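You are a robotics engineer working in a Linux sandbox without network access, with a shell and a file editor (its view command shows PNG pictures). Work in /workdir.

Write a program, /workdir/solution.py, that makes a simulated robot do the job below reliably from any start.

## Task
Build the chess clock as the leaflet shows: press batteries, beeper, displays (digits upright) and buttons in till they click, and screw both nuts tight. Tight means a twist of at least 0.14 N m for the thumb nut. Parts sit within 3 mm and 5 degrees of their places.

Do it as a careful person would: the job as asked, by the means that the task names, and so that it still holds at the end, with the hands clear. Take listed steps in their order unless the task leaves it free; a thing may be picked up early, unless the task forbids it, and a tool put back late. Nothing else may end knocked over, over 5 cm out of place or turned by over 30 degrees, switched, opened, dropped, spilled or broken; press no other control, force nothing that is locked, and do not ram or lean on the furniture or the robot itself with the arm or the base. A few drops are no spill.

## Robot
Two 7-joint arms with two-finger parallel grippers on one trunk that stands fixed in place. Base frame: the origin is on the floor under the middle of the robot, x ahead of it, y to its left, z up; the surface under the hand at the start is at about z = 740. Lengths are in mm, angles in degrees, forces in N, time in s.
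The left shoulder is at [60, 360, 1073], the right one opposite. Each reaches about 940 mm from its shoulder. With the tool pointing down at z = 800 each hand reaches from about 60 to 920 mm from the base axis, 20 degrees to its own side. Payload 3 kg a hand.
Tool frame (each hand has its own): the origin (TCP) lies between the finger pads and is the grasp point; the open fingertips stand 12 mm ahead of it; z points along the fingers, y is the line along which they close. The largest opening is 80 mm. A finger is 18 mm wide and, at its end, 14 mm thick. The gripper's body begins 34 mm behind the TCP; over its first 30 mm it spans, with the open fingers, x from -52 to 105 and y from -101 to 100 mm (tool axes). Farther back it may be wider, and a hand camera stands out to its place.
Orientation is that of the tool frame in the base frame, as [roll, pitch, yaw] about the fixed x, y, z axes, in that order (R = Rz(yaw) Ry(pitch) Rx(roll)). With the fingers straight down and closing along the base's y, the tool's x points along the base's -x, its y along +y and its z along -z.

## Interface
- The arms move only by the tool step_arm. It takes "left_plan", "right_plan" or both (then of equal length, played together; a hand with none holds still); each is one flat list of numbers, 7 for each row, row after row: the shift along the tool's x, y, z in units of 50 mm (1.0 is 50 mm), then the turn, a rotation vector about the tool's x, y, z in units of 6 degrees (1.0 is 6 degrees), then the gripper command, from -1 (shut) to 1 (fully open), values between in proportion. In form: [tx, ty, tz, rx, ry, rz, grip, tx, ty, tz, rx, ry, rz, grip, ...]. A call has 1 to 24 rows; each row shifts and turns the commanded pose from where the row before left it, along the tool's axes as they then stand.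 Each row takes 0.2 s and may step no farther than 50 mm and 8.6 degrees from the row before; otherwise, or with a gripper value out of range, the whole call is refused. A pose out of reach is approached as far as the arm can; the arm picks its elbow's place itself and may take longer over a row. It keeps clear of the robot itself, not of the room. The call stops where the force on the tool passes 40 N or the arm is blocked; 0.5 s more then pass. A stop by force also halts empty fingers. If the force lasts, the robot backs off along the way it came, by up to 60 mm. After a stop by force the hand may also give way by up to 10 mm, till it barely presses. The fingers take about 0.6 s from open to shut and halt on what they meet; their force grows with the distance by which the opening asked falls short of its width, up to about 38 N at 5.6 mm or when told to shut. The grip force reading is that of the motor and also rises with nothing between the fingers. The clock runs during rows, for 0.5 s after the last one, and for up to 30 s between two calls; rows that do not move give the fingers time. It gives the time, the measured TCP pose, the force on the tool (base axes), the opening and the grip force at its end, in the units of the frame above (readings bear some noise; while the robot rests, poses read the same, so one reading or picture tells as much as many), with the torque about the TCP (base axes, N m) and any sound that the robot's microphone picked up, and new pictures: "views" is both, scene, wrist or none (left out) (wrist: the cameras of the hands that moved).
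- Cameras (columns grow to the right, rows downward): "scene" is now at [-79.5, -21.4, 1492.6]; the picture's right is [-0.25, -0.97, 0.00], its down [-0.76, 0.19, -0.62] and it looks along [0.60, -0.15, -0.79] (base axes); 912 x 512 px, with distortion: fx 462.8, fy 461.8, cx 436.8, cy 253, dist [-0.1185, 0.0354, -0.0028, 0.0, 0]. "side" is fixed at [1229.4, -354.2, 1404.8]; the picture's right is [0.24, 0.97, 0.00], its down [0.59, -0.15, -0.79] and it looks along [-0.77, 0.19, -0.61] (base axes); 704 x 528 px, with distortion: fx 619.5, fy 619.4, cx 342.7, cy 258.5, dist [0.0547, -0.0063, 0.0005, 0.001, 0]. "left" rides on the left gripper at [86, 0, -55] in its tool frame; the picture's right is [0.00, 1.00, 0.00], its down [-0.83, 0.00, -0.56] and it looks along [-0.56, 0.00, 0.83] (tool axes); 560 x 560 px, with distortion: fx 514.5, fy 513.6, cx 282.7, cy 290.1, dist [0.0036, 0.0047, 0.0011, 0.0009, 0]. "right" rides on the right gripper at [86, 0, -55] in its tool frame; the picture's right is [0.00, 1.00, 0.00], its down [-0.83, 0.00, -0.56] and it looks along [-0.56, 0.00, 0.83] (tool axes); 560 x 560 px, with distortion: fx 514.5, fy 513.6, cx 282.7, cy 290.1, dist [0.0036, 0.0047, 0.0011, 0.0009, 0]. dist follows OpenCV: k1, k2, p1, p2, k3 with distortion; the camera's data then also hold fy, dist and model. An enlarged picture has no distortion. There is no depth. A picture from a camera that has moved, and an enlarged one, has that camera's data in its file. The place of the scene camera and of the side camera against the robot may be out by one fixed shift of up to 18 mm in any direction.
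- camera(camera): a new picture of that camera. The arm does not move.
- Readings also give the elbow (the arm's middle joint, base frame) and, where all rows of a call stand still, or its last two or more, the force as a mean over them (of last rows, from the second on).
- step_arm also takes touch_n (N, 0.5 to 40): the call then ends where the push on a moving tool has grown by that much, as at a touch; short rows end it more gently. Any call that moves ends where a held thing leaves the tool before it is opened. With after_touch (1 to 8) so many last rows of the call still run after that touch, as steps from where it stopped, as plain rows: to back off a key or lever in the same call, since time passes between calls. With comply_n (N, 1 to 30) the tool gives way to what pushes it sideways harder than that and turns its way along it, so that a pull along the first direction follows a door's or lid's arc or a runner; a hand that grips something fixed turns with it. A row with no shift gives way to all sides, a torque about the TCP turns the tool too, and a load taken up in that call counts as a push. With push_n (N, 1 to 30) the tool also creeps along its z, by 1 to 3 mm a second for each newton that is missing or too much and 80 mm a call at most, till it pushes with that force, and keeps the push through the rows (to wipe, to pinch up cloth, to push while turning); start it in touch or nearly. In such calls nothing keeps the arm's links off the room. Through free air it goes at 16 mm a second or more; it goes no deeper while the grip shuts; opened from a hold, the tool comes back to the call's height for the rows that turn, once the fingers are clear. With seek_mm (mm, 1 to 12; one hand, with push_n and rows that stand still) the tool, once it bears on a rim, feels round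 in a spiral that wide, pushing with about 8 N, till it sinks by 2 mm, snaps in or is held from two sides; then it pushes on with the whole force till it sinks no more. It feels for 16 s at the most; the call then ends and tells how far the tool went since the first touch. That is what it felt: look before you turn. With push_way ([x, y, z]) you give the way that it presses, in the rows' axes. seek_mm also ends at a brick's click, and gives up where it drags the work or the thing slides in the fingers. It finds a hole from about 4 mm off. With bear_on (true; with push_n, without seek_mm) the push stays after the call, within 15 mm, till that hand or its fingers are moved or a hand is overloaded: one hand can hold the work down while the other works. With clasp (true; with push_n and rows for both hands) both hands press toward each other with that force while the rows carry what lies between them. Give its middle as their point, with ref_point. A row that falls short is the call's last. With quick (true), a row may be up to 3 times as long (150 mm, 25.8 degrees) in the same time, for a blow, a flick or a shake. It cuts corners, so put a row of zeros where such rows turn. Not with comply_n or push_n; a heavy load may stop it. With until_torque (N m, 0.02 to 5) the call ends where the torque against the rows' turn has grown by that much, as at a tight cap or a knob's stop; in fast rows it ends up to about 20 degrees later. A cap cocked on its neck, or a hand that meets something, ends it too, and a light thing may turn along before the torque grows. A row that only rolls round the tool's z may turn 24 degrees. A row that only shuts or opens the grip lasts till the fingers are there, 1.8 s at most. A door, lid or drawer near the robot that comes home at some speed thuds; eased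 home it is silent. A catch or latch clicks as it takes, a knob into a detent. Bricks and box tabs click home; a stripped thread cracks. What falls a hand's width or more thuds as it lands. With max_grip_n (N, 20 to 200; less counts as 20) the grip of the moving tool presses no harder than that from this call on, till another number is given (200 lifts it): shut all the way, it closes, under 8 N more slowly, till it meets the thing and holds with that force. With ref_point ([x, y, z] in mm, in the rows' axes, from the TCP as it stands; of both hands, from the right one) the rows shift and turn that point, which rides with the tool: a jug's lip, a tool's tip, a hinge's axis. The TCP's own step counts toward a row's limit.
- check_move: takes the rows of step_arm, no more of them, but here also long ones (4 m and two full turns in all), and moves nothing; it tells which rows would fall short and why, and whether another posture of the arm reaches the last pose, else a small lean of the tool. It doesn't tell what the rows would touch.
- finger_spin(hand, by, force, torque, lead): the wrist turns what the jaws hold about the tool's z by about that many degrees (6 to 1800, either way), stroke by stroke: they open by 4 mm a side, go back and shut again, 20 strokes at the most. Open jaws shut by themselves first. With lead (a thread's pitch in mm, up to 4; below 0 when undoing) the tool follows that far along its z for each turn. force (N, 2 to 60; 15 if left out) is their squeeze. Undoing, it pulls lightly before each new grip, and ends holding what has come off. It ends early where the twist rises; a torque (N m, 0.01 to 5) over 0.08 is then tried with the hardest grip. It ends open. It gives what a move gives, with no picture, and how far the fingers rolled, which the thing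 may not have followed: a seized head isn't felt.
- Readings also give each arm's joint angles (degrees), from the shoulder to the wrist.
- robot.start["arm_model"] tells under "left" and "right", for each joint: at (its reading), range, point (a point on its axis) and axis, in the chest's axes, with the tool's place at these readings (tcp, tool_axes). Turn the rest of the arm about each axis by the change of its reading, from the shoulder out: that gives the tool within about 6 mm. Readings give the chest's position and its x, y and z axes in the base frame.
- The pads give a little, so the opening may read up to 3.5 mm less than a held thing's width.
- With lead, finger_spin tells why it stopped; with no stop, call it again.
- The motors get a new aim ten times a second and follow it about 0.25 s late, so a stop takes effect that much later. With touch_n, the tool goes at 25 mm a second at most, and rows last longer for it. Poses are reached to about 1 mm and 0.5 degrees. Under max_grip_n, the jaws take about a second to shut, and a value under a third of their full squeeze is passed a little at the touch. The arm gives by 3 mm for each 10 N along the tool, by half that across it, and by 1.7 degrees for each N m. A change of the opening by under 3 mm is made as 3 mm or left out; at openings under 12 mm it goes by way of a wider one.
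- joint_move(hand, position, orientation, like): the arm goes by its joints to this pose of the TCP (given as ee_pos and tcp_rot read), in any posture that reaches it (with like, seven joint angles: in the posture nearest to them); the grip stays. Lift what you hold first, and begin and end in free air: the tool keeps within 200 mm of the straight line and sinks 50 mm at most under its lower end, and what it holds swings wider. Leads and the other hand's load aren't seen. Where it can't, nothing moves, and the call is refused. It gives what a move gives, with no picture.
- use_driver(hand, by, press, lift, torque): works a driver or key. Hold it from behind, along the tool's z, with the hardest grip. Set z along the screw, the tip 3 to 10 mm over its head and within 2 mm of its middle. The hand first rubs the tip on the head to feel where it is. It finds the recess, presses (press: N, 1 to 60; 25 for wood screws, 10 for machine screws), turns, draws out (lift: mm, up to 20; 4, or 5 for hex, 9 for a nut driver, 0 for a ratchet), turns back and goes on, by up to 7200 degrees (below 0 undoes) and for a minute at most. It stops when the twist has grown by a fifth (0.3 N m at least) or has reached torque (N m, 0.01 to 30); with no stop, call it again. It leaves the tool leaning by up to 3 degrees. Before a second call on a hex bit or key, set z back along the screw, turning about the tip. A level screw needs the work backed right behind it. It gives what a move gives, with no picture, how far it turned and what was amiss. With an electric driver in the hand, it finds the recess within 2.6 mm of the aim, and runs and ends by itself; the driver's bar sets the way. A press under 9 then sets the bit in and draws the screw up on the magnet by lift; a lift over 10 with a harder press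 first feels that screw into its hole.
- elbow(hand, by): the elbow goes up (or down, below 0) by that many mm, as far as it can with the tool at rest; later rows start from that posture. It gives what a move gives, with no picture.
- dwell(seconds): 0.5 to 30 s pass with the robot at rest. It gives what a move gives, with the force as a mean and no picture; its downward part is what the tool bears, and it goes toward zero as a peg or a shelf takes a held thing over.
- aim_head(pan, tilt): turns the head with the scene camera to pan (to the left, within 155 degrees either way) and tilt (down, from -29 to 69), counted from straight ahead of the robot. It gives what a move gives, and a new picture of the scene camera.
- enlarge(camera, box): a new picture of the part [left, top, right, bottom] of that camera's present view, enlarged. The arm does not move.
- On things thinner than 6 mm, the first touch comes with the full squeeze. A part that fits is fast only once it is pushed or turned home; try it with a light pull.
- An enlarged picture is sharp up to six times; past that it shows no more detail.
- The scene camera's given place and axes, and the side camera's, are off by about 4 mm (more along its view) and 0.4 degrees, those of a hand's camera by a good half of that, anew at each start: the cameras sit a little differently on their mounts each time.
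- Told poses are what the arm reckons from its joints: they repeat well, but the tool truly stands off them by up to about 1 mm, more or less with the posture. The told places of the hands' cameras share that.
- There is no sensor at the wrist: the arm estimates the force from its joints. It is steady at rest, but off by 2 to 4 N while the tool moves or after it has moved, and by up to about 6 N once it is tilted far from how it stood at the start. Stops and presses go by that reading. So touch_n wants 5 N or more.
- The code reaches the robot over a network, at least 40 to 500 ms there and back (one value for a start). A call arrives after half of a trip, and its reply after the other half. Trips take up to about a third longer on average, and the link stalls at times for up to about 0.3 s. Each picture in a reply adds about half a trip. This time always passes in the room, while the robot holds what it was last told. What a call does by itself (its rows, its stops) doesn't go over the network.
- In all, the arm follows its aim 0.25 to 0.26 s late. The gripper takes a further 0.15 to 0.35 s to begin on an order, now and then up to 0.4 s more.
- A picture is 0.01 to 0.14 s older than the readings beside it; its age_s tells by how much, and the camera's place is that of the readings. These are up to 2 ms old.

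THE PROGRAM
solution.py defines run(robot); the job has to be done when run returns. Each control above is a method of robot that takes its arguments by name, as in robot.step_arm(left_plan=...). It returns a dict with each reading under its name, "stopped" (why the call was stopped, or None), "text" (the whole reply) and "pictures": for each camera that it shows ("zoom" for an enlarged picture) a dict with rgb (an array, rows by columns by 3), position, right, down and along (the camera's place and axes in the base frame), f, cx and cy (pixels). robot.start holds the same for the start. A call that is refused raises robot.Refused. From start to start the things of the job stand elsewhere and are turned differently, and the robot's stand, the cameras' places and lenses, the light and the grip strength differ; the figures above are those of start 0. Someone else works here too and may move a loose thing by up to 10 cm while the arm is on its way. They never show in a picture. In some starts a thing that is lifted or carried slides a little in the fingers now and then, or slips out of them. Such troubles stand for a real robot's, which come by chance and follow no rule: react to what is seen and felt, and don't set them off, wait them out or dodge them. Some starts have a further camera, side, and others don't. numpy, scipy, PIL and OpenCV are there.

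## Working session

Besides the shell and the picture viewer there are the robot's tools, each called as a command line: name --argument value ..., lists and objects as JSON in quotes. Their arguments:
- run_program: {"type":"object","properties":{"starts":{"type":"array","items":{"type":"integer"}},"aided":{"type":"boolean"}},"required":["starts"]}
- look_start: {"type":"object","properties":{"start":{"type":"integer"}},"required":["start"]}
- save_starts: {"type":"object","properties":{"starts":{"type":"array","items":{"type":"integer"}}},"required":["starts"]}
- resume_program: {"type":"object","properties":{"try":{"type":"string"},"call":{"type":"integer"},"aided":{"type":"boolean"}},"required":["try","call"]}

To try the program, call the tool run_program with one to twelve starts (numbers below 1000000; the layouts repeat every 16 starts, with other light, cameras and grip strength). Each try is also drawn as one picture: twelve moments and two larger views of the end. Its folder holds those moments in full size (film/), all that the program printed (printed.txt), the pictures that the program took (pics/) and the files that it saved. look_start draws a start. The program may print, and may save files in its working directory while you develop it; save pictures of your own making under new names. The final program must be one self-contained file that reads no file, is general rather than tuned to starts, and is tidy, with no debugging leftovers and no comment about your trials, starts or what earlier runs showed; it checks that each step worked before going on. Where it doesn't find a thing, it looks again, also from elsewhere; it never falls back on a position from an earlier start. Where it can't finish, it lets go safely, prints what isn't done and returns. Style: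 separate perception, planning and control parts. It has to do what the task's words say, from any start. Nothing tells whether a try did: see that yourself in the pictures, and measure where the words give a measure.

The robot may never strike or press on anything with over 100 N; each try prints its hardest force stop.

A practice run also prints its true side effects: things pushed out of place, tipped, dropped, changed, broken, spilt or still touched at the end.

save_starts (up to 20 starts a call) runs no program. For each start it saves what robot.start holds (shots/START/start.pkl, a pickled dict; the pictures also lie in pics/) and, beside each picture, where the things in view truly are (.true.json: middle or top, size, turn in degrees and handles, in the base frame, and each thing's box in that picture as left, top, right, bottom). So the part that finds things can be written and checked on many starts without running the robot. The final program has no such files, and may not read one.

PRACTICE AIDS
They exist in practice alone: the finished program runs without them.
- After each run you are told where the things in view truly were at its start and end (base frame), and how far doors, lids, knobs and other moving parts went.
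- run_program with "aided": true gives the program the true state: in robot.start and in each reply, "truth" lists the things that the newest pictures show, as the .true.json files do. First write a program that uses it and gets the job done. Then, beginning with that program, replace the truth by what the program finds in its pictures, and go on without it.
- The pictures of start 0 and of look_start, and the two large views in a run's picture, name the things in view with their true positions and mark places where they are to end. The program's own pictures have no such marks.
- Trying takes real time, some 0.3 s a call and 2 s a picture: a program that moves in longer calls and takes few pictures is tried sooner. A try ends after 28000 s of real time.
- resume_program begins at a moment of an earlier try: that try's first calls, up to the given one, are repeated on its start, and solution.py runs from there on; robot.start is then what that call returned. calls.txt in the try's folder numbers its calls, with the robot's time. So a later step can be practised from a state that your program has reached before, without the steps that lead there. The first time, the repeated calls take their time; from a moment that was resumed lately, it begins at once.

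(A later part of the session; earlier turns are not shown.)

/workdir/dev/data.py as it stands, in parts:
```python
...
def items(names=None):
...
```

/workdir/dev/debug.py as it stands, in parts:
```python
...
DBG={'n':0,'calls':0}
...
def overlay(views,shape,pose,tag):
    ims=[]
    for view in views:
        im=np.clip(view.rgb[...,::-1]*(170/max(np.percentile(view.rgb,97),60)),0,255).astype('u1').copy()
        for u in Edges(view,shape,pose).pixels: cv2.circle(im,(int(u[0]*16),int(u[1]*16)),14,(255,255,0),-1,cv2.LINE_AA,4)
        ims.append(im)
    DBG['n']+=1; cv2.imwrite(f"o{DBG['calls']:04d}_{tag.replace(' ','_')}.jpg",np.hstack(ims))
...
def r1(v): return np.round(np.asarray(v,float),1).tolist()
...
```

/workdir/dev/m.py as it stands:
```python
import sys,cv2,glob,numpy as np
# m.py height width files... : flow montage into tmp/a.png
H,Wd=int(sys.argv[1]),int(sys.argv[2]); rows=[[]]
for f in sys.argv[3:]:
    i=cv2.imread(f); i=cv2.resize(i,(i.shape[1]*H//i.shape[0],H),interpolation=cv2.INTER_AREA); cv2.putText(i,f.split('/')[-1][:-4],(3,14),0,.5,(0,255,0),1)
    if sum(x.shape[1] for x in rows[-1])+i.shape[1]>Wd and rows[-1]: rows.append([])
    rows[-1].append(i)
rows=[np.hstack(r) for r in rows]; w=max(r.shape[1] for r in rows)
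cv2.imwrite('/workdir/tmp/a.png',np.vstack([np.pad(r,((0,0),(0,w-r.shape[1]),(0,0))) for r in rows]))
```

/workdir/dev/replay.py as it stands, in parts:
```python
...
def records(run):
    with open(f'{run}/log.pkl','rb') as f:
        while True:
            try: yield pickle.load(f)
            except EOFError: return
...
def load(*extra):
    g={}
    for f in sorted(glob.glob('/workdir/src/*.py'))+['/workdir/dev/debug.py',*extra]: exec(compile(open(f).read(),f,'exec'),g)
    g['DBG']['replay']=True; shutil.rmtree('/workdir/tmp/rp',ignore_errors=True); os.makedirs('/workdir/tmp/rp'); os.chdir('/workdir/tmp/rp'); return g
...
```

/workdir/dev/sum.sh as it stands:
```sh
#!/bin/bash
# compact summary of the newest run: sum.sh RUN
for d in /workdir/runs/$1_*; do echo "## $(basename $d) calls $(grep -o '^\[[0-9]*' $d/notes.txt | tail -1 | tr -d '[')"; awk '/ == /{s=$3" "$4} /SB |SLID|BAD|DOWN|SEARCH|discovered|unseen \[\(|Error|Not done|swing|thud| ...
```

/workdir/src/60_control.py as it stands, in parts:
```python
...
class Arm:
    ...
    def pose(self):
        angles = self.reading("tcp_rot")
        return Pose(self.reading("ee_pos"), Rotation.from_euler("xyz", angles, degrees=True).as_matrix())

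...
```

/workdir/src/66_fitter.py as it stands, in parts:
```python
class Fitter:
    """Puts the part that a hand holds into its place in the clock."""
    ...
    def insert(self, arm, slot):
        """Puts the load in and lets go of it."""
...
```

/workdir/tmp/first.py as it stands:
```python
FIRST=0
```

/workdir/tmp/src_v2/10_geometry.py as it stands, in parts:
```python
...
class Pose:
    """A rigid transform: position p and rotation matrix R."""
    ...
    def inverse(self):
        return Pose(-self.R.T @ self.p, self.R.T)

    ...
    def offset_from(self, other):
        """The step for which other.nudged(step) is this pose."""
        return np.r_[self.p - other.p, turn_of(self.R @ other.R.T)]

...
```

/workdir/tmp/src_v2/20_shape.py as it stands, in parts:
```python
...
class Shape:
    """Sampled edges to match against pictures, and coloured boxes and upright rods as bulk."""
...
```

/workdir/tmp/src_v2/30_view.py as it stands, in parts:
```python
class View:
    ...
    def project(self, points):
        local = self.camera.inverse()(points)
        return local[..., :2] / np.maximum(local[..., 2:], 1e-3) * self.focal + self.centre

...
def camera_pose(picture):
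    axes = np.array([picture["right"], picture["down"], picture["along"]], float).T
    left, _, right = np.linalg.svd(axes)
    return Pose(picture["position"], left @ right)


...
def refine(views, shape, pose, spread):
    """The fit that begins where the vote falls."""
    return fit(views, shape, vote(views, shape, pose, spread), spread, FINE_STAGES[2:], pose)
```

```bash
cd /workdir && dev/sum.sh 030 170 | cut -c1-190 | head -120
```

```text
## 030_start0 calls 1072
  : [52]  SB the left arm fell short of its aim
  : [82]  SB the left arm fell short of its aim
  : [112]  SB the left arm fell short of its aim
  : [142]  SB the left arm fell short of its aim
  : [172]  SB the left arm fell short of its aim
  : [202]  SB the left arm fell short of its aim
  left battery: [285]  SB the fingers closed to 0.0 mm on the battery
  left display: [404]  swing [27.5, 44.0, 37.0, 77.6, -21.4, 65.0, -101.5] [51.9, 38.3, 2.6, 77.8, 4.0, 63.0, -114.2]
  left display: [447]  SB the left display does not go in
  left display: [450]  swing [2.6, -20.8, -34.0, 140.2, -13.7, 58.0, -22.1] [-31.2, -17.0, -1.7, 140.3, -0.6, 56.6, -32.5]
  left display: [492]  SB the left display does not go in
  left display: [516]  DOWN display right at [460.  20. 740.], turned -90.0, tilted 0.0
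  right display: [552]  swing [5.2, -21.4, -36.1, 139.9, -14.7, 58.5, -21.1] [-31.2, -17.0, -1.7, 140.3, -0.6, 56.6, -32.5]
  button 1: [604]  swing [-7.0, 32.3, 37.8, 112.3, 46.6, 30.5, -105.6] [23.3, 26.7, 3.7, 110.4, 66.8, 41.7, -115.7]
  button 1: [606]    ! step_arm thud stopped in row 3 (left hand): the held thing left the tool; the commanded pose is now the measured one
  button 1: [606]  SB the left arm was stopped: stopped in row 3 (left hand): the held thing left the tool; the commanded pose is now the measured one
  button 1: [640]  swing [-23.3, 41.7, 55.6, 115.2, 22.7, 22.7, -91.0] [23.3, 26.7, 3.7, 110.4, 66.8, 41.7, -115.7]
  button 1: [669]  DOWN button left at [ 590. -150.  740.], turned -90.0, tilted 0.0
  button 1: [671]  swing [34.3, -40.5, -50.6, 146.1, -33.2, 66.1, 6.3] [-19.8, -25.3, -0.8, 147.8, -0.4, 57.5, -20.4]
  button 2: [722]  swing [-31.9, 52.7, 63.8, 115.6, -6.0, 20.9, -70.9] [23.3, 26.7, 3.7, 110.4, 66.8, 41.7, -115.7]
  button 2: [750]  DOWN button left at [ 470. -160.  740.], turned 90.0, tilted 0.0
  button 2: [752]  swing [16.9, -31.4, -35.6, 147.4, -20.6, 60.3, -4.1] [-19.8, -25.3, -0.8, 147.8, -0.4, 57.5, -20.4]
  button 3: [793]  swing [5.0, -11.5, -10.7, 168.1, -4.8, 22.9, -4.4] [36.2, -15.3, -47.4, 167.0, -26.4, 26.0, 10.8]
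  button 3: [802]  SB there is no room to put the button down
  button 3: [805]  swing [23.5, -28.2, -52.9, 138.9, -25.1, 61.8, -13.3] [-31.2, -17.0, -1.7, 140.3, -0.6, 56.6, -32.5]
  button 3: [820]  SB there is no room to put the button down
  button 3: [834]  SB there is no room to put the button down
  button 3: [848]  SB there is no room to put the button down
  button 3: [862]  SB there is no room to put the button down
  button 3: [876]  SB there is no room to put the button down
  button 3: [890]  SB there is no room to put the button down
  button 3: [904]  SB there is no room to put the button down
  button 3: [918]  SB there is no room to put the button down
  button 3: [946]  SB there is no room to put the button down
  button 3: [960]  SB there is no room to put the button down
  button 3: [988]  SB there is no room to put the button down
  button 3: [1002]  SB there is no room to put the button down
  button 3: [1030]  SB there is no room to put the button down
  button 3: [1044]  SB there is no room to put the button down
  button 3: [1072]  SB there is no room to put the button down
  button 3: Not done: put the button 3 in; put the button 4 in; put the rocker bar in; put the cover in; put the left nut in; tighten the left nut; put the right nut in; tighten the 
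## 030_start1 calls 457
  beeper : [81]  swing [1.7, 27.8, 39.4, 114.1, -24.3, 46.3, -120.5] [36.8, 21.9, 2.4, 114.9, -1.3, 43.3, -135.6]
  beeper : [108]  SB the beeper does not go in
  beeper : [153]  SB the beeper does not go in
  beeper : [172]  swing [43.2, 8.8, -10.6, 140.6, 4.5, 30.5, 118.7] [70.2, 10.9, -36.7, 140.2, 14.0, 31.4, 112.0]
  beeper : [175]  held beeper [-1.1, 0.8, 2.8, 0.1, -1.4, 0.0] sup0.75 SLID
  beeper : [179]  DOWN beeper left at [470. 100. 740.], turned -90.0, tilted 0.0
  beeper : [181]  swing [29.5, -36.8, -46.4, 146.1, -28.8, 64.3, 3.0] [-19.8, -25.3, -0.9, 147.8, -0.4, 57.5, -20.4]
  beeper : [226]  SB the beeper does not go in
  beeper : [269]  SB the beeper does not go in
  beeper : [286]    ! step_arm thud stopped in row 23 (right hand): the held thing left the tool; the commanded pose is now the measured one
  beeper : [286]  SB the right arm was stopped: stopped in row 23 (right hand): the held thing left the tool; the commanded pose is now the measured one
  beeper : [287]    ! dwell thud, thud, thud 
  beeper : [302]  survey unseen [('beeper', 1)]
  beeper : [302]  SEARCH beeper
  beeper : [343]  SB no beeper is to be seen
  beeper : [359]  survey unseen [('beeper', 1)]
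  beeper : [359]  SEARCH beeper
  beeper : [400]  SB no beeper is to be seen
  beeper : [416]  survey unseen [('beeper', 1)]
  beeper : [416]  SEARCH beeper
  beeper : [457]  SB no beeper is to be seen
  beeper : Not done: put the beeper in; put the left battery in; put the right battery in; put the board in; put the left display in; put the right display in; put the button 1 in; 
## 030_start2 calls 987
  : [56]  DOWN display right at [560. 130. 740.], turned 90.0, tilted 0.0
  : [58]  swing [5.4, 26.8, 36.5, 105.5, -19.9, 54.1, -109.0] [36.2, 22.0, 2.1, 106.5, -1.5, 51.3, -120.8]
  : [81]  DOWN battery right at [ 760.  -300.   747.2], turned 90.0, tilted 90.0
  : [104]  DOWN case right at [570. -50. 740.], turned -90.2, tilted 0.0
  : [106]  swing [5.1, -21.1, -36.2, 140.1, -14.6, 57.8, -21.4] [-31.2, -16.9, -1.7, 140.3, -0.6, 56.6, -32.5]
  board : [259]  swing [72.5, 26.3, -32.9, 118.1, -7.4, 22.3, 50.8] [39.4, 22.4, 0.5, 116.2, -35.5, 27.0, 69.6]
  board : [286]  SB the board does not go in
  board : [289]  swing [13.9, -29.7, -32.9, 147.1, -18.2, 59.8, -6.3] [-19.8, -25.3, -0.8, 147.8, -0.4, 57.5, -20.4]
  board : [306]  swing [8.1, 26.8, 34.3, 114.3, -55.8, 35.6, 81.3] [39.3, 22.2, 0.5, 116.6, -35.6, 26.5, 69.6]
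  board : [309]  held board [0.3, -0.4, 4.0, -0.0, -7.0, 0.1] sup0.49 SLID
  left display: [346]  held display [-1.1, -0.8, 2.9, -0.0, 3.6, -0.0] sup0.85 SLID
  button 1: [405]  swing [-17.1, 41.7, 37.0, 83.7, -26.4, 63.7, -107.1] [10.3, 35.5, 0.5, 84.7, -0.5, 59.7, -121.2]
  button 1: [423]  swing [-3.9, 30.9, 34.3, 112.2, 49.9, 31.7, -107.5] [23.3, 26.7, 3.7, 110.4, 66.7, 41.6, -115.6]
  button 2: [459]  swing [19.8, -31.8, -38.3, 146.9, -21.7, 61.0, -3.1] [-19.8, -25.3, -0.8, 147.8, -0.4, 57.5, -20.4]
  button 2: [471]  swing [-24.4, 28.2, 37.7, 118.1, -25.9, 41.8, -182.3] [11.1, 22.2, 1.2, 119.2, -0.7, 38.6, -199.4]
  button 3: [548]  DOWN button right at [670.  -90.  746.5], turned -90.0, tilted 90.0
  button 3: [569]  swing [-15.2, 35.9, 47.0, 113.6, 37.0, 26.5, -100.1] [23.3, 26.8, 3.7, 110.3, 66.9, 41.7, -115.7]
  button 4: [626]  DOWN button right at [670.  -90.  746.5], turned -90.0, tilted 90.0
  button 4: [628]  swing [17.1, -25.6, -47.2, 139.7, -21.3, 60.0, -16.1] [-31.2, -16.9, -1.7, 140.3, -0.6, 56.6, -32.5]
  button 4: [648]  swing [-26.4, 45.0, 58.6, 115.4, 14.9, 21.7, -85.7] [23.3, 26.8, 3.7, 110.3, 66.7, 41.7, -115.6]
## 030_start3 calls 1302
  : [45]  swing [18.7, 48.4, 35.1, 84.5, -30.8, 57.1, -118.2] [43.8, 42.0, 2.2, 86.0, -1.8, 52.1, -133.4]
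  : [46]    ! joint_move thud stopped (right hand): the held thing left the tool; the commanded pose is now the measured one
  : [46]  SB the right arm was stopped: stopped (right hand): the held thing left the tool; the commanded pose is now the measured one
  : [50]  swing [-0.3, -19.8, -31.1, 140.1, -12.1, 57.5, -23.3] [-31.2, -16.9, -1.7, 140.3, -0.6, 56.6, -32.5]
  : [84]  DOWN nut left at [500.   0. 740.], turned -90.0, tilted 0.0
  : [110]  DOWN button left at [770.  140.  746.5], turned 60.0, tilted 90.0
  : [134]  DOWN case left at [610.   0. 740.], turned -88.8, tilted 0.0
  right battery: [252]  swing [52.3, 53.6, -33.7, 74.6, 30.7, 60.7, 14.7] [28.5, 47.9, 0.6, 75.6, -0.6, 56.5, 29.2]
  right battery: [255]  held battery [1.1, -0.2, 3.7, -0.1, 1.2, 0.0] sup0.98 SLID
  right battery: [259]  DOWN battery left at [710.    0.  747.2], turned -90.0, tilted 90.0
  right display: [402]  SB the right display does not go in
  right display: [439]  SB the right display does not go in
  right display: [452]  held display [1.7, -0.2, 4.9, -0.0, 1.9, 0.1] sup0.82 SLID
  right display: [456]  DOWN display left at [710.  10. 740.], turned -90.0, tilted 0.0
  button 1: [507]  swing [-24.2, 42.8, 56.5, 114.9, 20.0, 22.9, -89.1] [23.3, 26.7, 3.7, 110.4, 66.8, 41.6, -115.6]
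  button 1: [530]  swing [63.5, 23.6, -33.1, 112.9, 17.4, 48.3, 21.5] [31.1, 20.0, 1.4, 113.3, -0.5, 46.9, 33.1]
  button 2: [562]  swing [-25.9, 44.6, 58.2, 115.3, 15.5, 21.9, -85.7] [23.3, 26.8, 3.7, 110.4, 66.8, 41.7, -115.7]
  button 3: [598]  swing [16.2, -24.7, -46.3, 139.4, -20.6, 59.8, -16.6] [-31.2, -16.9, -1.7, 140.3, -0.6, 56.6, -32.5]
  button 3: [619]  swing [-5.6, 31.4, 36.4, 112.6, 49.0, 30.4, -107.2] [23.3, 26.8, 3.7, 110.4, 66.8, 41.7, -115.7]
  button 4: [656]  swing [43.9, 56.0, -34.9, 60.3, 20.2, 63.5, 48.9] [24.4, 50.6, -0.6, 61.1, -11.1, 62.0, 61.8]
  button 4: [674]  swing [-35.3, 58.8, 67.0, 116.6, -7.5, 18.8, -73.4] [22.0, 27.3, 3.8, 110.5, 74.3, 45.1, -122.5]
  rocker bar: [710]  swing [20.2, -32.2, -38.6, 147.1, -22.3, 61.1, -2.5] [-19.8, -25.3, -0.8, 147.8, -0.4, 57.4, -20.4]
  rocker bar: [731]  held rocker bar [1.1, -0.5, -0.4, -0.0, 2.3, -0.0] sup0.92 SLID
  rocker bar: [755]  SB the rocker bar does not go in
  rocker bar: [792]  SB the rocker bar does not go in
  rocker bar: [809]  DOWN rocker bar right at [710.   0. 752.], turned 90.0, tilted 0.0
  rocker bar: [828]  held rocker bar [2.3, -0.5, 0.2, -0.1, 2.5, 0.0] sup0.95 SLID
  rocker bar: [852]  SB the rocker bar does not go in
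  rocker bar: [889]  SB the rocker bar does not go in
  rocker bar: [906]  DOWN rocker bar right at [710.   0. 752.], turned 90.0, tilted 0.0
  rocker bar: [925]  held rocker bar [1.1, -0.4, -0.4, -0.0, 2.5, -0.0] sup0.94 SLID
  rocker bar: [949]  SB the rocker bar does not go in
  rocker bar: [966]  DOWN rocker bar right at [710.   0. 752.], turned 90.0, tilted 0.0
```

```bash
cd /workdir && awk '/== beeper/,/\[302\]/' runs/030_start1/notes.txt | cut -c1-150 | awk '!/feel/ || ++n%3==1' | head -70; echo; head -12 runs/030_start0/notes.txt | cut -c1-150
```

```text
[62] == beeper
[62]  pick beeper left 7 [573.7, 185.3, 755.5]
[69]  measured beeper [573.9, 184.9, 755.4] tilt0.0 d [0.1, -0.1, -0.0] sup [0.81, 0.84]
[72]  close [-0.3, 0.4, -0.0, -0.0, -0.0, 0.0] sup0.79
[77]  grip left beeper 14.6 at [0.3, 0.0, 19.5] err [-0.3, 0.1, -0.0, -0.0, -0.0, 0.0]
[81]  swing [1.7, 27.8, 39.4, 114.1, -24.3, 46.3, -120.5] [36.8, 21.9, 2.4, 114.9, -1.3, 43.3, -135.6]
[84]  held beeper [-0.3, 0.6, 0.2, 0.1, -0.1, 0.0] sup0.78 
[85]  clock [-0.1, 0.3, -0.6, -0.0] sup [0.71]
[87]  held beeper [-0.3, 0.6, 0.1, 0.1, -0.1, 0.0] sup0.78 
[88]  clock [0.1, -0.0, 0.0, 0.0] sup [0.7, 0.61]
[88]  frame [0.0, 0.0, 0.0, 0.0, 0.0, 0.0]
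[92]   feel 6 True [0.1, 0.5, 4.1] F [-0.5, -0.5, 1.8] w 14.6
[98]   feel 6 True [-0.6, 1.4, 1.8] F [-1.3, -1.1, 1.0] w 14.6
[104]   feel 6 True [-1.1, -0.7, 4.1] F [-0.8, -0.8, 0.3] w 14.6
[108]  SB the beeper does not go in
Setback: the beeper does not go in.
[125]  survey unseen []
[125] == beeper
[129]  held beeper [-0.6, 0.7, 0.0, 0.1, -0.9, 0.0] sup0.80 
[130]  clock [-0.2, 0.5, -1.1, -0.2] sup [0.69]
[132]  held beeper [-0.5, 0.7, -0.0, 0.1, -0.8, 0.0] sup0.74 
[133]  clock [0.1, 0.0, 0.1, 0.0] sup [0.68, 0.6]
[133]  frame [0.0, 0.0, 0.0, 0.0, 0.0, 0.0]
[137]   feel 6 True [0.0, 0.6, 4.0] F [-0.6, -0.2, 1.5] w 14.6
[143]   feel 6 True [-0.3, 0.8, 3.0] F [1.0, -1.6, 0.8] w 14.6
[149]   feel 6 True [-0.9, -0.9, 4.2] F [-0.8, -0.6, 1.5] w 14.9
[153]  SB the beeper does not go in
Setback: the beeper does not go in.
[170]  survey unseen []
[172]  swing [43.2, 8.8, -10.6, 140.6, 4.5, 30.5, 118.7] [70.2, 10.9, -36.7, 140.2, 14.0, 31.4, 112.0]
[175]  held beeper [-1.1, 0.8, 2.8, 0.1, -1.4, 0.0] sup0.75 SLID
[179]  DOWN beeper left at [470. 100. 740.], turned -90.0, tilted 0.0
[179] == beeper
[179]  pick beeper right 6 [470.0, 100.0, 747.5]
[181]  swing [29.5, -36.8, -46.4, 146.1, -28.8, 64.3, 3.0] [-19.8, -25.3, -0.9, 147.8, -0.4, 57.5, -20.4]
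[190]  measured beeper [470.4, 101.6, 747.6] tilt0.0 d [-0.3, 0.4, 0.1] sup [0.8, 0.4]
[193]  close [0.2, -0.2, -0.1, 0.0, -0.0, 0.0] sup0.77
[198]  grip right beeper 14.9 at [0.2, 0.0, 18.8] err [-0.2, -0.4, 0.7, -0.0, 0.1, 0.3]
[202]  held beeper [1.5, 0.4, 0.9, 0.0, -0.3, 0.0] sup0.68 
[203]  clock [0.4, -0.1, -0.7, -0.1] sup [0.81]
[205]  held beeper [1.5, 0.4, 0.9, 0.1, -0.5, 0.0] sup0.69 
[206]  clock [-0.1, 0.0, 0.1, 0.0] sup [0.79, 0.67]
[206]  frame [0.0, 0.0, 0.0, 0.0, 0.0, 0.0]
[210]   feel 6 True [-0.0, -0.3, 4.4] F [0.3, -0.4, 0.3] w 14.9
[216]   feel 6 True [0.3, 0.8, 4.2] F [0.3, 0.5, 1.0] w 14.9
[222]   feel 6 True [-0.4, -1.0, 4.6] F [0.2, -1.7, 0.4] w 14.9
[226]  SB the beeper does not go in
Setback: the beeper does not go in.
[242]  survey unseen []
[242] == beeper
[245]  held beeper [1.3, 0.3, 0.9, 0.0, -0.4, 0.0] sup0.74 
[246]  clock [0.3, -0.1, -0.6, -0.1] sup [0.81]
[248]  held beeper [1.6, 0.4, 0.8, 0.1, -0.3, 0.0] sup0.66 
[249]  clock [-0.0, 0.0, 0.1, 0.0] sup [0.81, 0.68]
[249]  frame [0.0, 0.0, 0.0, 0.0, 0.0, 0.0]
[253]   feel 6 True [-0.3, -0.3, 4.5] F [0.7, -1.5, 1.6] w 14.9
[259]   feel 6 True [0.7, 0.3, 3.9] F [-0.7, -1.7, 0.8] w 14.9
[265]   feel 6 True [-1.2, -1.0, 4.5] F [1.8, -1.7, 0.2] w 14.9
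[269]  SB the beeper does not go in
Setback: the beeper does not go in.
[285]  survey unseen []
[286]    ! step_arm thud stopped in row 23 (right hand): the held thing left the tool; the commanded pose is now the measured one
[286]  SB the right arm was stopped: stopped in row 23 (right hand): the held thing left the tool; the commanded pose is now the measured one
Setback: the right arm was stopped: stopped in row 23 (right hand): the held thing left the tool; the commanded pose is now the measured one.
[287]    ! dwell thud, thud, thud 
[302]  survey unseen [('beeper', 1)]
[302] == beeper
[359] == beeper
[359]  SEARCH beeper
[400]  SB no beeper is to be seen

[17]  survey unseen []
[36] calib right [-1.4, 1.6, -4.4, -0.0, -0.1, 0.2] at [690.7 -85.8 740. ], turned 89.7, tilted 0.0
[36]  survey unseen []
[52]  SB the left arm fell short of its aim
Setback: the left arm fell short of its aim.
[68]  survey unseen []
[82]  SB the left arm fell short of its aim
Setback: the left arm fell short of its aim.
[98]  survey unseen []
[112]  SB the left arm fell short of its aim
Setback: the left arm fell short of its aim.
[128]  survey unseen []
```

```bash
cd /workdir && grep -h "feel" runs/030_start1/notes.txt | head -36 | awk '{print $1,$5,$6,$7}' | paste - - - ; for r in 021_start4 030_start0 030_start2 030_start3; do echo $r; awk '/== beeper/,/== left batt/' runs/$r/notes.txt | grep "feel\|held\|snap" | cut -c1-100; done; ls runs/030_start1 | grep -v pkl | head -30 | tr '\n' ' '
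```

```text
[92] [0.1, 0.5, 4.1]	[94] [0.5, 0.4, 4.2]	[96] [-1.2, -0.0, 4.4]
[98] [-0.6, 1.4, 1.8]	[100] [-0.9, -1.0, 4.2]	[102] [0.3, 1.0, 3.2]
[104] [-1.1, -0.7, 4.1]	[106] [1.2, -0.2, 4.3]	[108] [-0.4, 1.0, 2.7]
[137] [0.0, 0.6, 4.0]	[139] [0.4, -0.1, 3.9]	[141] [-0.8, 0.6, 3.8]
[143] [-0.3, 0.8, 3.0]	[145] [-0.4, -0.7, 4.5]	[147] [0.4, 0.4, 4.3]
[149] [-0.9, -0.9, 4.2]	[151] [0.4, -0.7, 4.4]	[153] [-0.5, 0.9, 3.7]
[210] [-0.0, -0.3, 4.4]	[212] [0.3, -0.2, 1.8]	[214] [-1.0, -0.0, 4.7]
[216] [0.3, 0.8, 4.2]	[218] [0.3, -0.2, 3.7]	[220] [0.3, 0.3, 4.1]
[222] [-0.4, -1.0, 4.6]	[224] [0.9, -0.4, 3.8]	[226] [-0.6, 0.5, 4.6]
[253] [-0.3, -0.3, 4.5]	[255] [0.9, -0.4, 1.8]	[257] [-0.7, -0.1, 4.6]
[259] [0.7, 0.3, 3.9]	[261] [-0.0, -0.8, 4.5]	[263] [0.2, 0.6, 4.4]
[265] [-1.2, -1.0, 4.5]	[267] [0.8, -1.0, 4.2]	[269] [-0.8, 1.1, 4.5]
021_start4
[73]  held beeper [-0.6, -0.1, -0.2, -0.0, 0.1, 0.0] sup0.70
[76]  held beeper [-0.0, -0.1, 0.1, -0.0, 0.1, 0.0] sup0.73
[81]   feel 6 True [-0.2, 0.4, 2.2] F [-1.3, 0.1, 1.5] w 14.8
[82]   feel 12 True [-0.5, 0.6, 2.1] F [-0.5, 0.7, 1.3] w 14.8
[83]   feel 20 True [-2.8, 0.9, 0.1] F [-0.2, 0.3, 3.0] w 14.8
[84]   feel 30 False [-4.6, 1.3, -3.1] F [-9.6, -1.9, 28.6] w 14.8
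030_start0
[254]  held beeper [-1.4, -0.3, -0.4, -0.1, 0.1, -0.0] sup0.82 
[257]  held beeper [-1.3, -0.3, -0.4, -0.1, 0.1, -0.0] sup0.81 
[262]   feel 6 True [-0.4, -0.2, 4.1] F [0.5, 0.8, 0.8] w 14.4
[264]   feel 6 True [1.0, 0.3, 1.3] F [-0.2, 1.0, 1.1] w 14.4
[265]   feel 12 True [1.3, -0.0, 1.3] F [-0.5, 0.8, 1.5] w 14.4
[266]    ! step_arm snap stopped in row 11 (right hand): the force on the tool changed by as much as
[266]   feel 20 True [1.1, 0.5, 0.1] F [0.0, 0.1, 0.9] w 14.4
030_start2
[163]  held beeper [-0.3, -0.5, 0.1, -0.0, -0.1, -0.0] sup0.79 
[166]  held beeper [-0.2, -0.5, 0.1, -0.0, 0.0, -0.0] sup0.73 
[171]   feel 6 True [-0.3, 0.1, 1.2] F [-0.9, 1.2, 2.6] w 14.6
[172]   feel 12 True [-0.5, 0.1, 1.2] F [0.1, -0.4, 4.0] w 14.6
[173]    ! step_arm snap stopped in row 9 (right hand): the force on the tool changed by as much as 
[173]   feel 20 True [-0.5, 0.0, 0.1] F [-0.9, 0.1, 3.8] w 14.6
030_start3
[185]  held beeper [0.1, -0.5, 0.3, -0.1, 0.1, -0.0] sup0.78 
[188]  held beeper [0.1, -0.5, 0.3, -0.1, 0.1, -0.0] sup0.78 
[193]   feel 6 True [0.3, 0.8, 1.4] F [-0.6, -1.6, 2.0] w 14.6
[194]   feel 12 True [0.2, 0.8, 1.4] F [-1.0, -2.5, 2.7] w 14.6
[195]    ! step_arm snap stopped in row 10 (right hand): the force on the tool changed by as much as
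[195]   feel 20 True [0.3, 0.5, 0.2] F [-1.0, -1.9, 2.1] w 14.6
calls.txt film film.png notes.txt o0017_survey.jpg o0039_survey.jpg o0069_m_beeper.jpg o0072_c.jpg o0084_h_beeper.jpg o0085_t.jpg o0087_h_beeper.jpg o0088_t.jpg o0125_survey.jpg o0129_h_beeper.jpg o0130_t.jpg o0132_h_beeper.jpg o0133_t.jpg o0170_survey.jpg o0175_h_beeper.jpg o0190_m_beeper.jpg o0193_c.jpg o0202_h_beeper.jpg o0203_t.jpg o0205_h_beeper.jpg o0206_t.jpg o0242_survey.jpg o0245_h_beeper.jpg o0246_t.jpg o0248_h_beeper.jpg o0249_t.jpg 
```

```bash
cd /workdir && python3 dev/m.py 500 1500 runs/030_start1/o0087_h_beeper.jpg runs/030_start1/o0088_t.jpg
```

```text
(no output)
```

View /workdir/tmp/a.png

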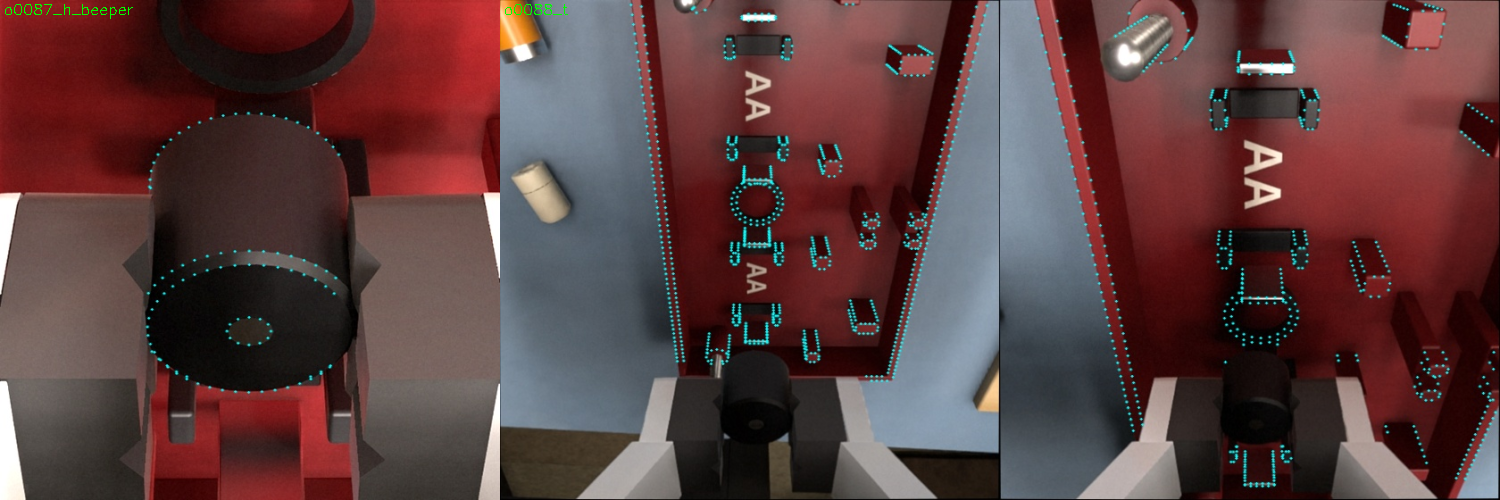

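```bash
cd /workdir && cat dev/dumps.py dev/replay.py | head -60; ls runs/030_start1/*.pkl | xargs -n1 basename | head -20 | tr '\n' ' '; grep calib runs/030_start*/notes.txt | cut -c1-130; ls runs/030_start1/pics | tail -5
```

```text
import sys,glob,pickle,time; sys.path.insert(0,'/workdir/dev'); from replay import load
g=load(); globals().update(g); import os; os.chdir('/workdir')
K={k.name:k for k in [CASE,LEAFLET,*TRAYS,*PARTS]}
def mkview(d):
    v=View.__new__(View); v.rgb=d['rgb']; v.focal,v.centre=d['focal'],d['centre']; v.size=np.array(v.rgb.shape[1::-1]); v.camera=Pose(*d['camera']); v.told=Pose(*d['told'])
    v.smooth=cv2.GaussianBlur(v.rgb.astype(np.float32),(0,0),0.8); v.palette=Palette.__new__(Palette); v.palette.cast=d['cast']
    v.screens=[(K[n].shape if isinstance(n,str) else fingers_shape(int(n)),Pose(p,R)) for n,p,R in d['screens'] if n!='clock']; return v
def rd(f):
    d=pickle.load(open(f,'rb')); d['views']=[mkview(v) for v in d['views']]
    for k in('pose','before'):
        if k in d: d[k]=Pose(*d[k])
    d['K']=K.get(d['kind']); d['f']=f; return d
def dumps(pat): return (rd(f) for f in sorted(glob.glob('/workdir/runs/'+pat)))
def draw(items,name='/workdir/tmp/a.png',H=400,W=1600):
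    ims=[]
    for view,shape,pose,tag in items:
        im=np.clip(view.rgb[...,::-1]*(190/max(np.percentile(view.rgb,97),40)),0,255).astype('u1').copy()
        for u in Edges(view,shape,pose).pixels: cv2.circle(im,(int(u[0]*16),int(u[1]*16)),16,(255,255,0),-1,cv2.LINE_AA,4)
        im=cv2.resize(im,(H,H),interpolation=cv2.INTER_AREA); cv2.putText(im,tag,(3,14),0,.5,(0,255,0),1); ims.append(im)
    n=W//H; ims+=[ims[0]*0]*(-len(ims)%n); cv2.imwrite(name,np.vstack([np.hstack(ims[i:i+n]) for i in range(0,len(ims),n)]))
"""python dev/replay.py RUN [extra files]: runs src+extras offline against the logged replies (cwd tmp/rp)."""
import sys,os,glob,pickle,cv2,shutil
def records(run):
    with open(f'{run}/log.pkl','rb') as f:
        while True:
            try: yield pickle.load(f)
            except EOFError: return
class End(BaseException): pass
class Fake:
    class Refused(Exception): pass
    def __init__(s,run,first=0):
        s.run=run; s.L=list(records(run)); s.i=0; s.files=dict(zip([n for n,_,_,r in s.L if not isinstance(r,str) and r['pictures']],sorted({int(os.path.basename(f).split('_')[0]) for f in glob.glob(run+'/pics/*.png')}))); s.start=s.fill(s.L[0]); s.i=first
        if first: s.start={**s.start,**{k:v for k,v in s.L[first][3].items() if k!='pictures'}}
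    def fill(s,rec):
        n,_,_,r=rec
        if isinstance(r,str): raise s.Refused(r)
        for c,p in r['pictures'].items(): p['rgb']=cv2.imread(f'{s.run}/pics/{s.files[n]:03d}_{c}.png')[...,::-1]
        return r
    def __getattr__(s,name):
        def call(**k):
            s.i+=1
            if s.i>=len(s.L) or s.L[s.i][1]!=name: raise End(f'replay ends at {s.i}: wanted {name}, had {s.L[s.i][1] if s.i<len(s.L) else None}')
            return s.fill(s.L[s.i])
        return call
def load(*extra):
    g={}
    for f in sorted(glob.glob('/workdir/src/*.py'))+['/workdir/dev/debug.py',*extra]: exec(compile(open(f).read(),f,'exec'),g)
    g['DBG']['replay']=True; shutil.rmtree('/workdir/tmp/rp',ignore_errors=True); os.makedirs('/workdir/tmp/rp'); os.chdir('/workdir/tmp/rp'); return g
if __name__=='__main__':
    run=os.path.abspath(sys.argv[1]); g=load(*[os.path.abspath(f) for f in sys.argv[2:]])
    try: g['run'](Fake(run))
    except End as e: print(e)
d0017_survey.pkl d0039_survey.pkl d0069_m.pkl d0084_h.pkl d0087_h.pkl d0125_survey.pkl d0129_h.pkl d0132_h.pkl d0170_survey.pkl d0175_h.pkl d0190_m.pkl d0202_h.pkl d0205_h.pkl d0242_survey.pkl d0245_h.pkl d0248_h.pkl d0285_survey.pkl d0302_survey.pkl d0359_survey.pkl d0416_survey.pkl runs/030_start0/notes.txt:[36] calib right [-1.4, 1.6, -4.4, -0.0, -0.1, 0.2] at [690.7 -85.8 740. ], turned 89.7, tilted 0.0
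runs/030_start0/notes.txt:[233] calib left [1.6, -0.5, 3.6, -0.3, 0.1, 0.1] at [691.  -86.4 740. ], turned 89.7, tilted 0.0
runs/030_start1/notes.txt:[39] calib right [1.2, 0.8, 0.7, -0.1, 0.3, -0.3] at [531.8 -35.9 740. ], turned -175.4, tilted 0.0
runs/030_start1/notes.txt:[62] calib left [-0.4, 4.0, -1.1, 0.1, -0.1, -0.0] at [531.3 -35.6 740. ], turned -175.5, tilted 0.0
runs/030_start2/notes.txt:[33] calib right [0.6, 0.1, -5.0, -0.1, -0.1, -0.1] at [790.3 -53.2 740. ], turned -90.2, tilted 0.0
runs/030_start2/notes.txt:[142] calib left [-2.5, -4.4, -1.9, -0.2, 0.3, 0.1] at [570.1 -51.1 740. ], turned -90.2, tilted 0.0
runs/030_start3/notes.txt:[27] calib right [-0.5, -1.3, 2.4, -0.3, 0.1, -0.1] at [744.9 -32.7 740. ], turned -88.8, tilted 0.0
runs/030_start3/notes.txt:[164] calib left [0.5, -1.1, 3.1, -0.1, 0.2, 0.3] at [609.5  -1.9 740. ], turned -89.1, tilted 0.0
492_right.png
495_right.json
495_right.png
498_right.json
498_right.pngxargs: basename: terminated by signal 13
```

```bash
cd /workdir && cat > tmp/an1.py <<'E'
_al=Fitter.lower
def lower(self,arm,slot,tool,frame):
    V=DBG['last'][0]; P=self.world.clock.pose; sh=self.world.clock.kind.shape
    print('tool axes in case',np.round(P.R.T@tool.R,1).tolist(),'load',r1(arm.load.pose.p))
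    for v in V:
        Q=refine([v],sh,P,[2,2,0.4,.05,.05,2]); Q2=refine([v],sh,P,[3,3,3,1,1,2]); s=slot.pose.p
        print('view',r1(v.camera.p),'flat',np.round(P.R.T@(Q(s)-P(s)),2),'free',np.round(P.R.T@(Q2(s)-P(s)),2),np.round(Q2.offset_from(P)[3:],2))
    ring=Shape('red',1.0); ring.ring(0,-14,10.15,10); ring.ring(0,-14,8.2,10)
    for v in V: print('ring',np.round(P.R.T@(refine([v],ring,P,[1,1,.01,.01,.01,.01]).p-P.p),2))
    v=V[-1]; u=v.project(P(slot.pose.p+[0,0,4])).astype(int); overlay([v],ring,P,'ring'); im=cv2.imread(sorted(__import__('glob').glob('o*ring.jpg'))[-1])
    c=im[max(u[1]-80,0):u[1]+80,max(u[0]-80,0):u[0]+80]; cv2.imwrite('/workdir/tmp/a.png',cv2.resize((255*(c/255.)**.5).astype('u1'),None,fx=5,fy=5,interpolation=cv2.INTER_CUBIC))
    raise SystemExit
Fitter.lower=lower
E
python3 dev/replay.py runs/030_start1 tmp/first.py tmp/an1.py 2>&1 | tail -8
```

```text
[85]  clock [-0.1, 0.3, -0.6, -0.0] sup [0.71]
[87]  held beeper [-0.3, 0.6, 0.1, 0.1, -0.1, 0.0] sup0.78 
[88]  clock [0.1, -0.0, 0.0, 0.0] sup [0.7, 0.6]
tool axes in case [[-1.0, 0.0, -0.0], [0.0, 1.0, 0.0], [0.0, 0.0, -1.0]] load [0.1, 0.6, 19.6]
view [613.2, -14.0, 912.3] flat [ 0.06 -0.02 -0.06] free [ 0.08 -0.03 -0.01] [ 0.16 -0.1  -0.  ]
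view [613.3, -12.1, 846.2] flat [-0.05  0.04  0.05] free [-0.09  0.07  0.04] [-0.15 -0.19 -0.  ]
ring [ 0.13 -0.02  0.  ]
ring [-0.24  0.14 -0.  ]
```

View /workdir/tmp/a.png

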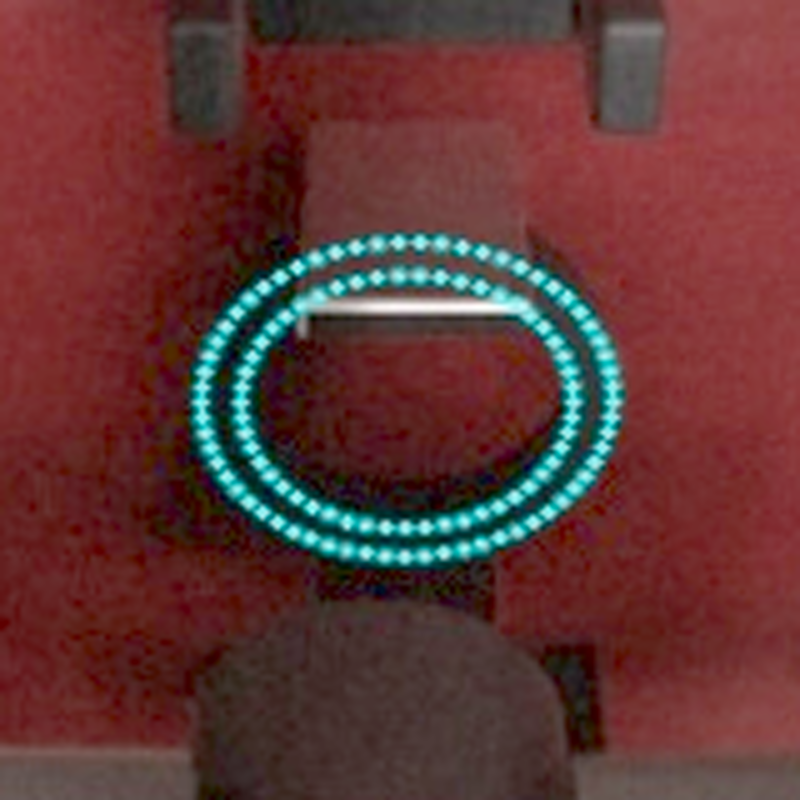

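```bash
cd /workdir && cat > tmp/an2.py <<'E'
import sys; sys.path.insert(0,'dev')
from dumps import *
from replay import records
for run in ('030_start1','030_start0'):
  for h in ('left','right'):
    M=[]
    for n,name,k,r in records('runs/'+run):
        if isinstance(r,str): continue
        for c,p in r['pictures'].items():
            if c==h or k.get('camera')==h:
                T=Pose(r[h+'_ee_pos'],Rotation.from_euler('xyz',r[h+'_tcp_rot'],degrees=True).as_matrix()); M.append(T.inverse()@camera_pose(p))
    O=np.array([m.offset_from(M[0]) for m in M]); print(run,h,len(M),np.round(M[0].p,2),'mean',np.round(O[1:].mean(0),2),'sd',np.round(O[1:].std(0),2))
E
python3 tmp/an2.py; for r in runs/030_start*; do for h in left right; do echo -n "$r $h: "; awk -v h=$h '/ grip /{g=$3} /  held /{if(g==h) print $0}' $r/notes.txt | grep -v SLID | sed 's/.*held \([a-z ]*\) \[/\1,/; s/\].*//' | awk -F, '{printf "%s(%.1f,%.1f,%.1f) ", substr($1,1,3),$2,$3,$4}' | tr ' ' '\n' | awk 'NR%2==1' | head -14| tr '\n' ' '; echo; done; done
```

```text
runs/030_start0 left: dis(-0.6,-0.8,-0.1) but(-0.1,-0.7,-0.3) 
runs/030_start0 right: bee(-1.4,-0.3,-0.4) bat(-1.1,-0.4,-0.5) bat(0.0,-0.4,-0.4) boa(-0.5,-0.4,-0.1) dis(-1.7,-0.2,-0.3) dis(-0.5,-0.4,0.5) dis(-0.6,-0.2,0.5) dis(-1.1,-0.5,-0.1) but(-0.9,-0.4,-0.4) but(0.2,-0.4,-0.2) but(-0.7,-0.5,-0.3) 
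runs/030_start1 left: bee(-0.3,0.6,0.2) bee(-0.6,0.7,0.0) 
runs/030_start1 right: bee(1.5,0.4,0.9) bee(1.3,0.3,0.9) 
runs/030_start2 left: boa(-0.5,-0.4,-0.4) boa(0.1,-0.2,-0.1) but(-0.4,-0.9,-0.5) but(-0.3,-0.8,0.0) but(-0.0,-0.8,-0.2) 
runs/030_start2 right: dis(-0.4,-0.5,0.0) cas(-0.3,-0.5,0.8) bee(-0.2,-0.5,0.1) bat(-0.3,-0.6,-0.3) bat(0.1,-0.6,-0.1) dis(-0.4,-0.4,0.2) but(0.0,-0.5,-0.1) but(0.1,-0.6,0.4) but(-0.5,-0.7,0.2) but(0.7,-0.5,0.5) roc(0.5,-0.6,-0.4) cov(-0.2,-0.8,-0.1) nut(0.1,-0.6,0.4) nut(-0.2,-0.5,0.1) 
runs/030_start3 left: nut(0.8,-0.7,0.2) cas(1.4,-0.9,0.3) bat(1.5,-0.3,0.2) boa(0.1,-0.2,-0.2) dis(-0.2,-0.2,0.5) dis(2.1,0.3,-0.2) dis(2.0,0.2,0.1) but(1.0,-0.1,-0.4) but(1.3,-0.2,0.1) but(1.0,-0.2,-0.4) 
runs/030_start3 right: bee(0.1,-0.5,0.3) bat(0.3,-0.5,-0.3) dis(0.6,-0.7,-0.1) but(0.9,-0.5,-0.0) but(1.0,-0.5,0.3) but(1.2,-0.3,0.5) roc(0.1,-0.1,-0.0) roc(0.1,-0.1,-0.0) roc(0.0,-0.1,-0.0) roc(0.0,-0.1,-0.0) roc(0.0,-0.1,-0.0) roc(0.1,-0.1,-0.0) cov(1.1,-0.4,-0.4) nut(-0.0,-0.4,0.0) Traceback (most recent call last):
  File "/workdir/tmp/an2.py", line 11, in <module>
    T=Pose(r[h+'_ee_pos'],Rotation.from_euler('xyz',r[h+'_tcp_rot'],degrees=True).as_matrix()); M.append(T.inverse()@camera_pose(p))
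           ~^^^^^^^^^^^^^
KeyError: 'left_ee_pos'
```

```bash
cd /workdir && python3 - <<'E'
s=open('tmp/an2.py').read().replace("    M=[]\n","    M=[];R={}\n").replace("        for c,p in","        R.update(r); r=R\n        for c,p in")
exec(s)
E
```

```text
030_start1 left 36 [ 87.2   0.7 -53.7] mean [-0.03 -0.72  0.11 -0.05  0.02 -0.03] sd [0.51 0.7  0.23 0.07 0.07 0.03]
030_start1 right 38 [ 86.3   0.3 -54.6] mean [-0.43  0.02  0.03  0.    0.07 -0.  ] sd [0.43 0.29 0.28 0.05 0.07 0.03]
030_start0 left 50 [ 85.    -0.65 -54.7 ] mean [ 0.2   0.76  0.12 -0.09 -0.02 -0.01] sd [0.41 0.63 0.32 0.07 0.06 0.03]
030_start0 right 96 [ 85.    -0.15 -55.  ] mean [ 0.65 -0.18  0.41 -0.07  0.03 -0.02] sd [0.49 0.3  0.3  0.07 0.08 0.04]
```

```bash
cd /workdir && cat > tmp/an2.py <<'E'
import sys; sys.path.insert(0,'dev')
from dumps import *
from replay import records
np.set_printoptions(suppress=True,linewidth=170)
for run,h in (('030_start1','left'),('030_start0','right')):
    R={};last=None;c0=0
    for n,name,k,r in records('runs/'+run):
        if isinstance(r,str): continue
        R.update(r)
        for c,p in r['pictures'].items():
            if c==h or k.get('camera')==h:
                T=Pose(R[h+'_ee_pos'],Rotation.from_euler('xyz',R[h+'_tcp_rot'],degrees=True).as_matrix()); C=camera_pose(p); M=T.inverse()@C
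                c0+=1
                if c0<22: print(n,name[:4],int(h+'_ee_pos' in r),T.p,np.round(R[h+'_tcp_rot']).astype(int),'tool',np.round(M.p-[86,0,-55],1),'base',np.round(C.p-T([86,0,-55]),1))
    print()
E
python3 tmp/an2.py
```

```text
0 star 1 [ 604.   179.8 1024.5] [-180    0 -180] tool [1.2 0.7 1.3] base [-1.2  0.7 -1.3]
44 came 0 [536.  -42.4 976.1] [180 -25 140] tool [1.3 0.3 1.5] base [-1.2  1.4 -0.8]
47 came 0 [509.9 -17.5 874. ] [-180    0  140] tool [1.6 0.5 1.3] base [-0.9  1.4 -1.3]
50 came 0 [544.7   0.7 891.4] [180   0  65] tool [ 1.4 -0.6  1.4] base [-0.   1.5 -1.4]
53 came 0 [500.  -53.9 891.5] [-180    0 -145] tool [0.6 0.9 1. ] base [-1.   0.4 -1. ]
56 came 0 [531.  -42.5 896.9] [180 -20 100] tool [ 1.5 -0.2  1.4] base [-0.6  1.9 -0.8]
59 came 0 [539.3 -33.5 896.1] [-180  -20 -180] tool [1.2 0.9 1.1] base [-1.5  0.9 -0.7]
62 came 0 [566.4 -63.5 867.5] [180 -38 140] tool [1.6 0.3 1.6] base [-1.6  1.7 -0.3]
65 enla 0 [574.5 185.2 917.4] [180   0 165] tool [1.5 0.5 1.5] base [-1.3  0.9 -1.4]
67 enla 0 [587.2 232.9 917.1] [180   0 165] tool [1.6 0.6 1.2] base [-1.4  1.  -1.1]
69 enla 0 [560.9 137.3 917.3] [180   0 165] tool [1.3 0.4 1. ] base [-1.2  0.7 -0.9]
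72 enla 0 [574.5 184.2 832.6] [-180    0  165] tool [1.7 0.7 1.2] base [-1.5  1.1 -1.2]
84 enla 0 [529.8 -21.8 855.8] [-180    0    4] tool [ 0.4 -1.1  1.5] base [ 0.4  1.1 -1.4]
85 came 0 [529.8 -21.8 855.8] [-180    0    4] tool [ 0.4 -1.   1.5] base [ 0.4  1.  -1.4]
87 enla 0 [530.1 -20.5 789. ] [180   0   4] tool [ 0.6 -1.1  1.3] base [ 0.5  1.1 -1.3]
88 came 0 [530.1 -20.5 789. ] [180   0   4] tool [ 0.7 -1.1  1.3] base [ 0.6  1.1 -1.3]
129 enla 0 [530.6 -21.  856.7] [180   0   5] tool [ 0.4 -0.9  1.4] base [ 0.3  0.9 -1.4]
130 came 0 [530.6 -21.  856.7] [180   0   5] tool [ 0.4 -0.9  1.4] base [ 0.3  0.9 -1.4]
132 enla 0 [529.8 -20.4 789.2] [180  -1   5] tool [ 0.2 -0.9  1. ] base [ 0.2  0.9 -1. ]
133 came 0 [529.8 -20.4 789.2] [180  -1   5] tool [ 0.4 -0.9  0.9] base [ 0.4  0.9 -0.9]
175 enla 0 [470.8  99.9 819.6] [180  -1 -90] tool [0.2 0.5 1.3] base [-0.5 -0.2 -1.3]

0 star 1 [ 532.9 -386.1  990.6] [-180    0 -180] tool [-1.  -0.2  0. ] base [ 1.  -0.1  0. ]
20 came 0 [702.3 -85.5 975.9] [-180  -25 -157] tool [-0.8 -0.3  0.1] base [ 0.8 -0.  -0.4]
23 came 0 [664.3 -95.2 871.1] [ 180    0 -156] tool [-0.8 -0.7  0.4] base [ 1.  -0.4 -0.4]
26 came 0 [665.2 -54.7 888. ] [180   0 129] tool [-1.2  0.2  0.4] base [ 0.9 -0.8 -0.5]
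30 came 0 [ 693.7 -122.9  888.5] [-180    0  -81] tool [-0.  -0.3  0.3] base [ 0.3  0.1 -0.2]
33 came 0 [696.3 -86.6 894. ] [180 -20 163] tool [-0.9 -0.1  0.3] base [ 0.7 -0.3 -0.6]
36 came 0 [691.9 -78.3 893. ] [ 180  -20 -116] tool [-0.4 -0.3  0.1] base [ 0.5  0.2 -0.2]
238 enla 0 [496.1  -6.1 910.7] [ 180    0 -105] tool [-0.4 -0.7  0.3] base [ 0.8  0.2 -0.3]
240 enla 0 [448.7   7.  910.2] [ 180    0 -105] tool [-0.3 -0.2  0.4] base [ 0.3  0.2 -0.4]
242 enla 0 [543.5 -19.3 910.2] [ 180    0 -105] tool [-0.7 -0.4  0.4] base [ 0.6  0.5 -0.4]
245 enla 0 [496.3  -6.5 824.3] [180   0 -75] tool [ 0.  -0.1  0.3] base [ 0.1 -0.  -0.3]
254 enla 0 [704.8 -86.6 855.7] [-180    0  -90] tool [-0.1 -0.5  0.4] base [ 0.5  0.1 -0.4]
255 came 0 [704.8 -86.6 855.7] [-180    0  -90] tool [-0.1 -0.5  0.3] base [ 0.5  0.1 -0.3]
257 enla 0 [704.4 -87.  788.9] [-180    0  -90] tool [ 0.3 -0.3  0. ] base [ 0.3 -0.3  0. ]
258 came 0 [704.4 -87.  788.9] [-180    0  -90] tool [ 0.4 -0.4  0.1] base [ 0.4 -0.4 -0.1]
271 enla 0 [552.5 -31.3 903.6] [180   0 -44] tool [ 0.1 -0.3  0.4] base [ 0.3  0.2 -0.4]
273 enla 0 [518.3 -67.5 903.5] [-180    0  -43] tool [ 0.4 -0.2  0.4] base [ 0.4 -0.2 -0.3]
275 enla 0 [586.8   5.1 903.5] [180   0 -44] tool [-0.2 -0.4  0.8] base [ 0.2  0.4 -0.8]
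278 enla 0 [553.  -32.  819.6] [-180    0  -43] tool [ 0.2 -0.4  0.5] base [ 0.5  0.2 -0.5]
304 enla 0 [564.6 -85.7 904.8] [-180    0  -44] tool [ 0.3 -0.2  0.1] base [ 0.3 -0.  -0.1]
306 enla 0 [ 530.2 -121.5  904.3] [-180    0  -44] tool [ 0.3 -0.1 -0.3] base [ 0.3 -0.2  0.3]
```

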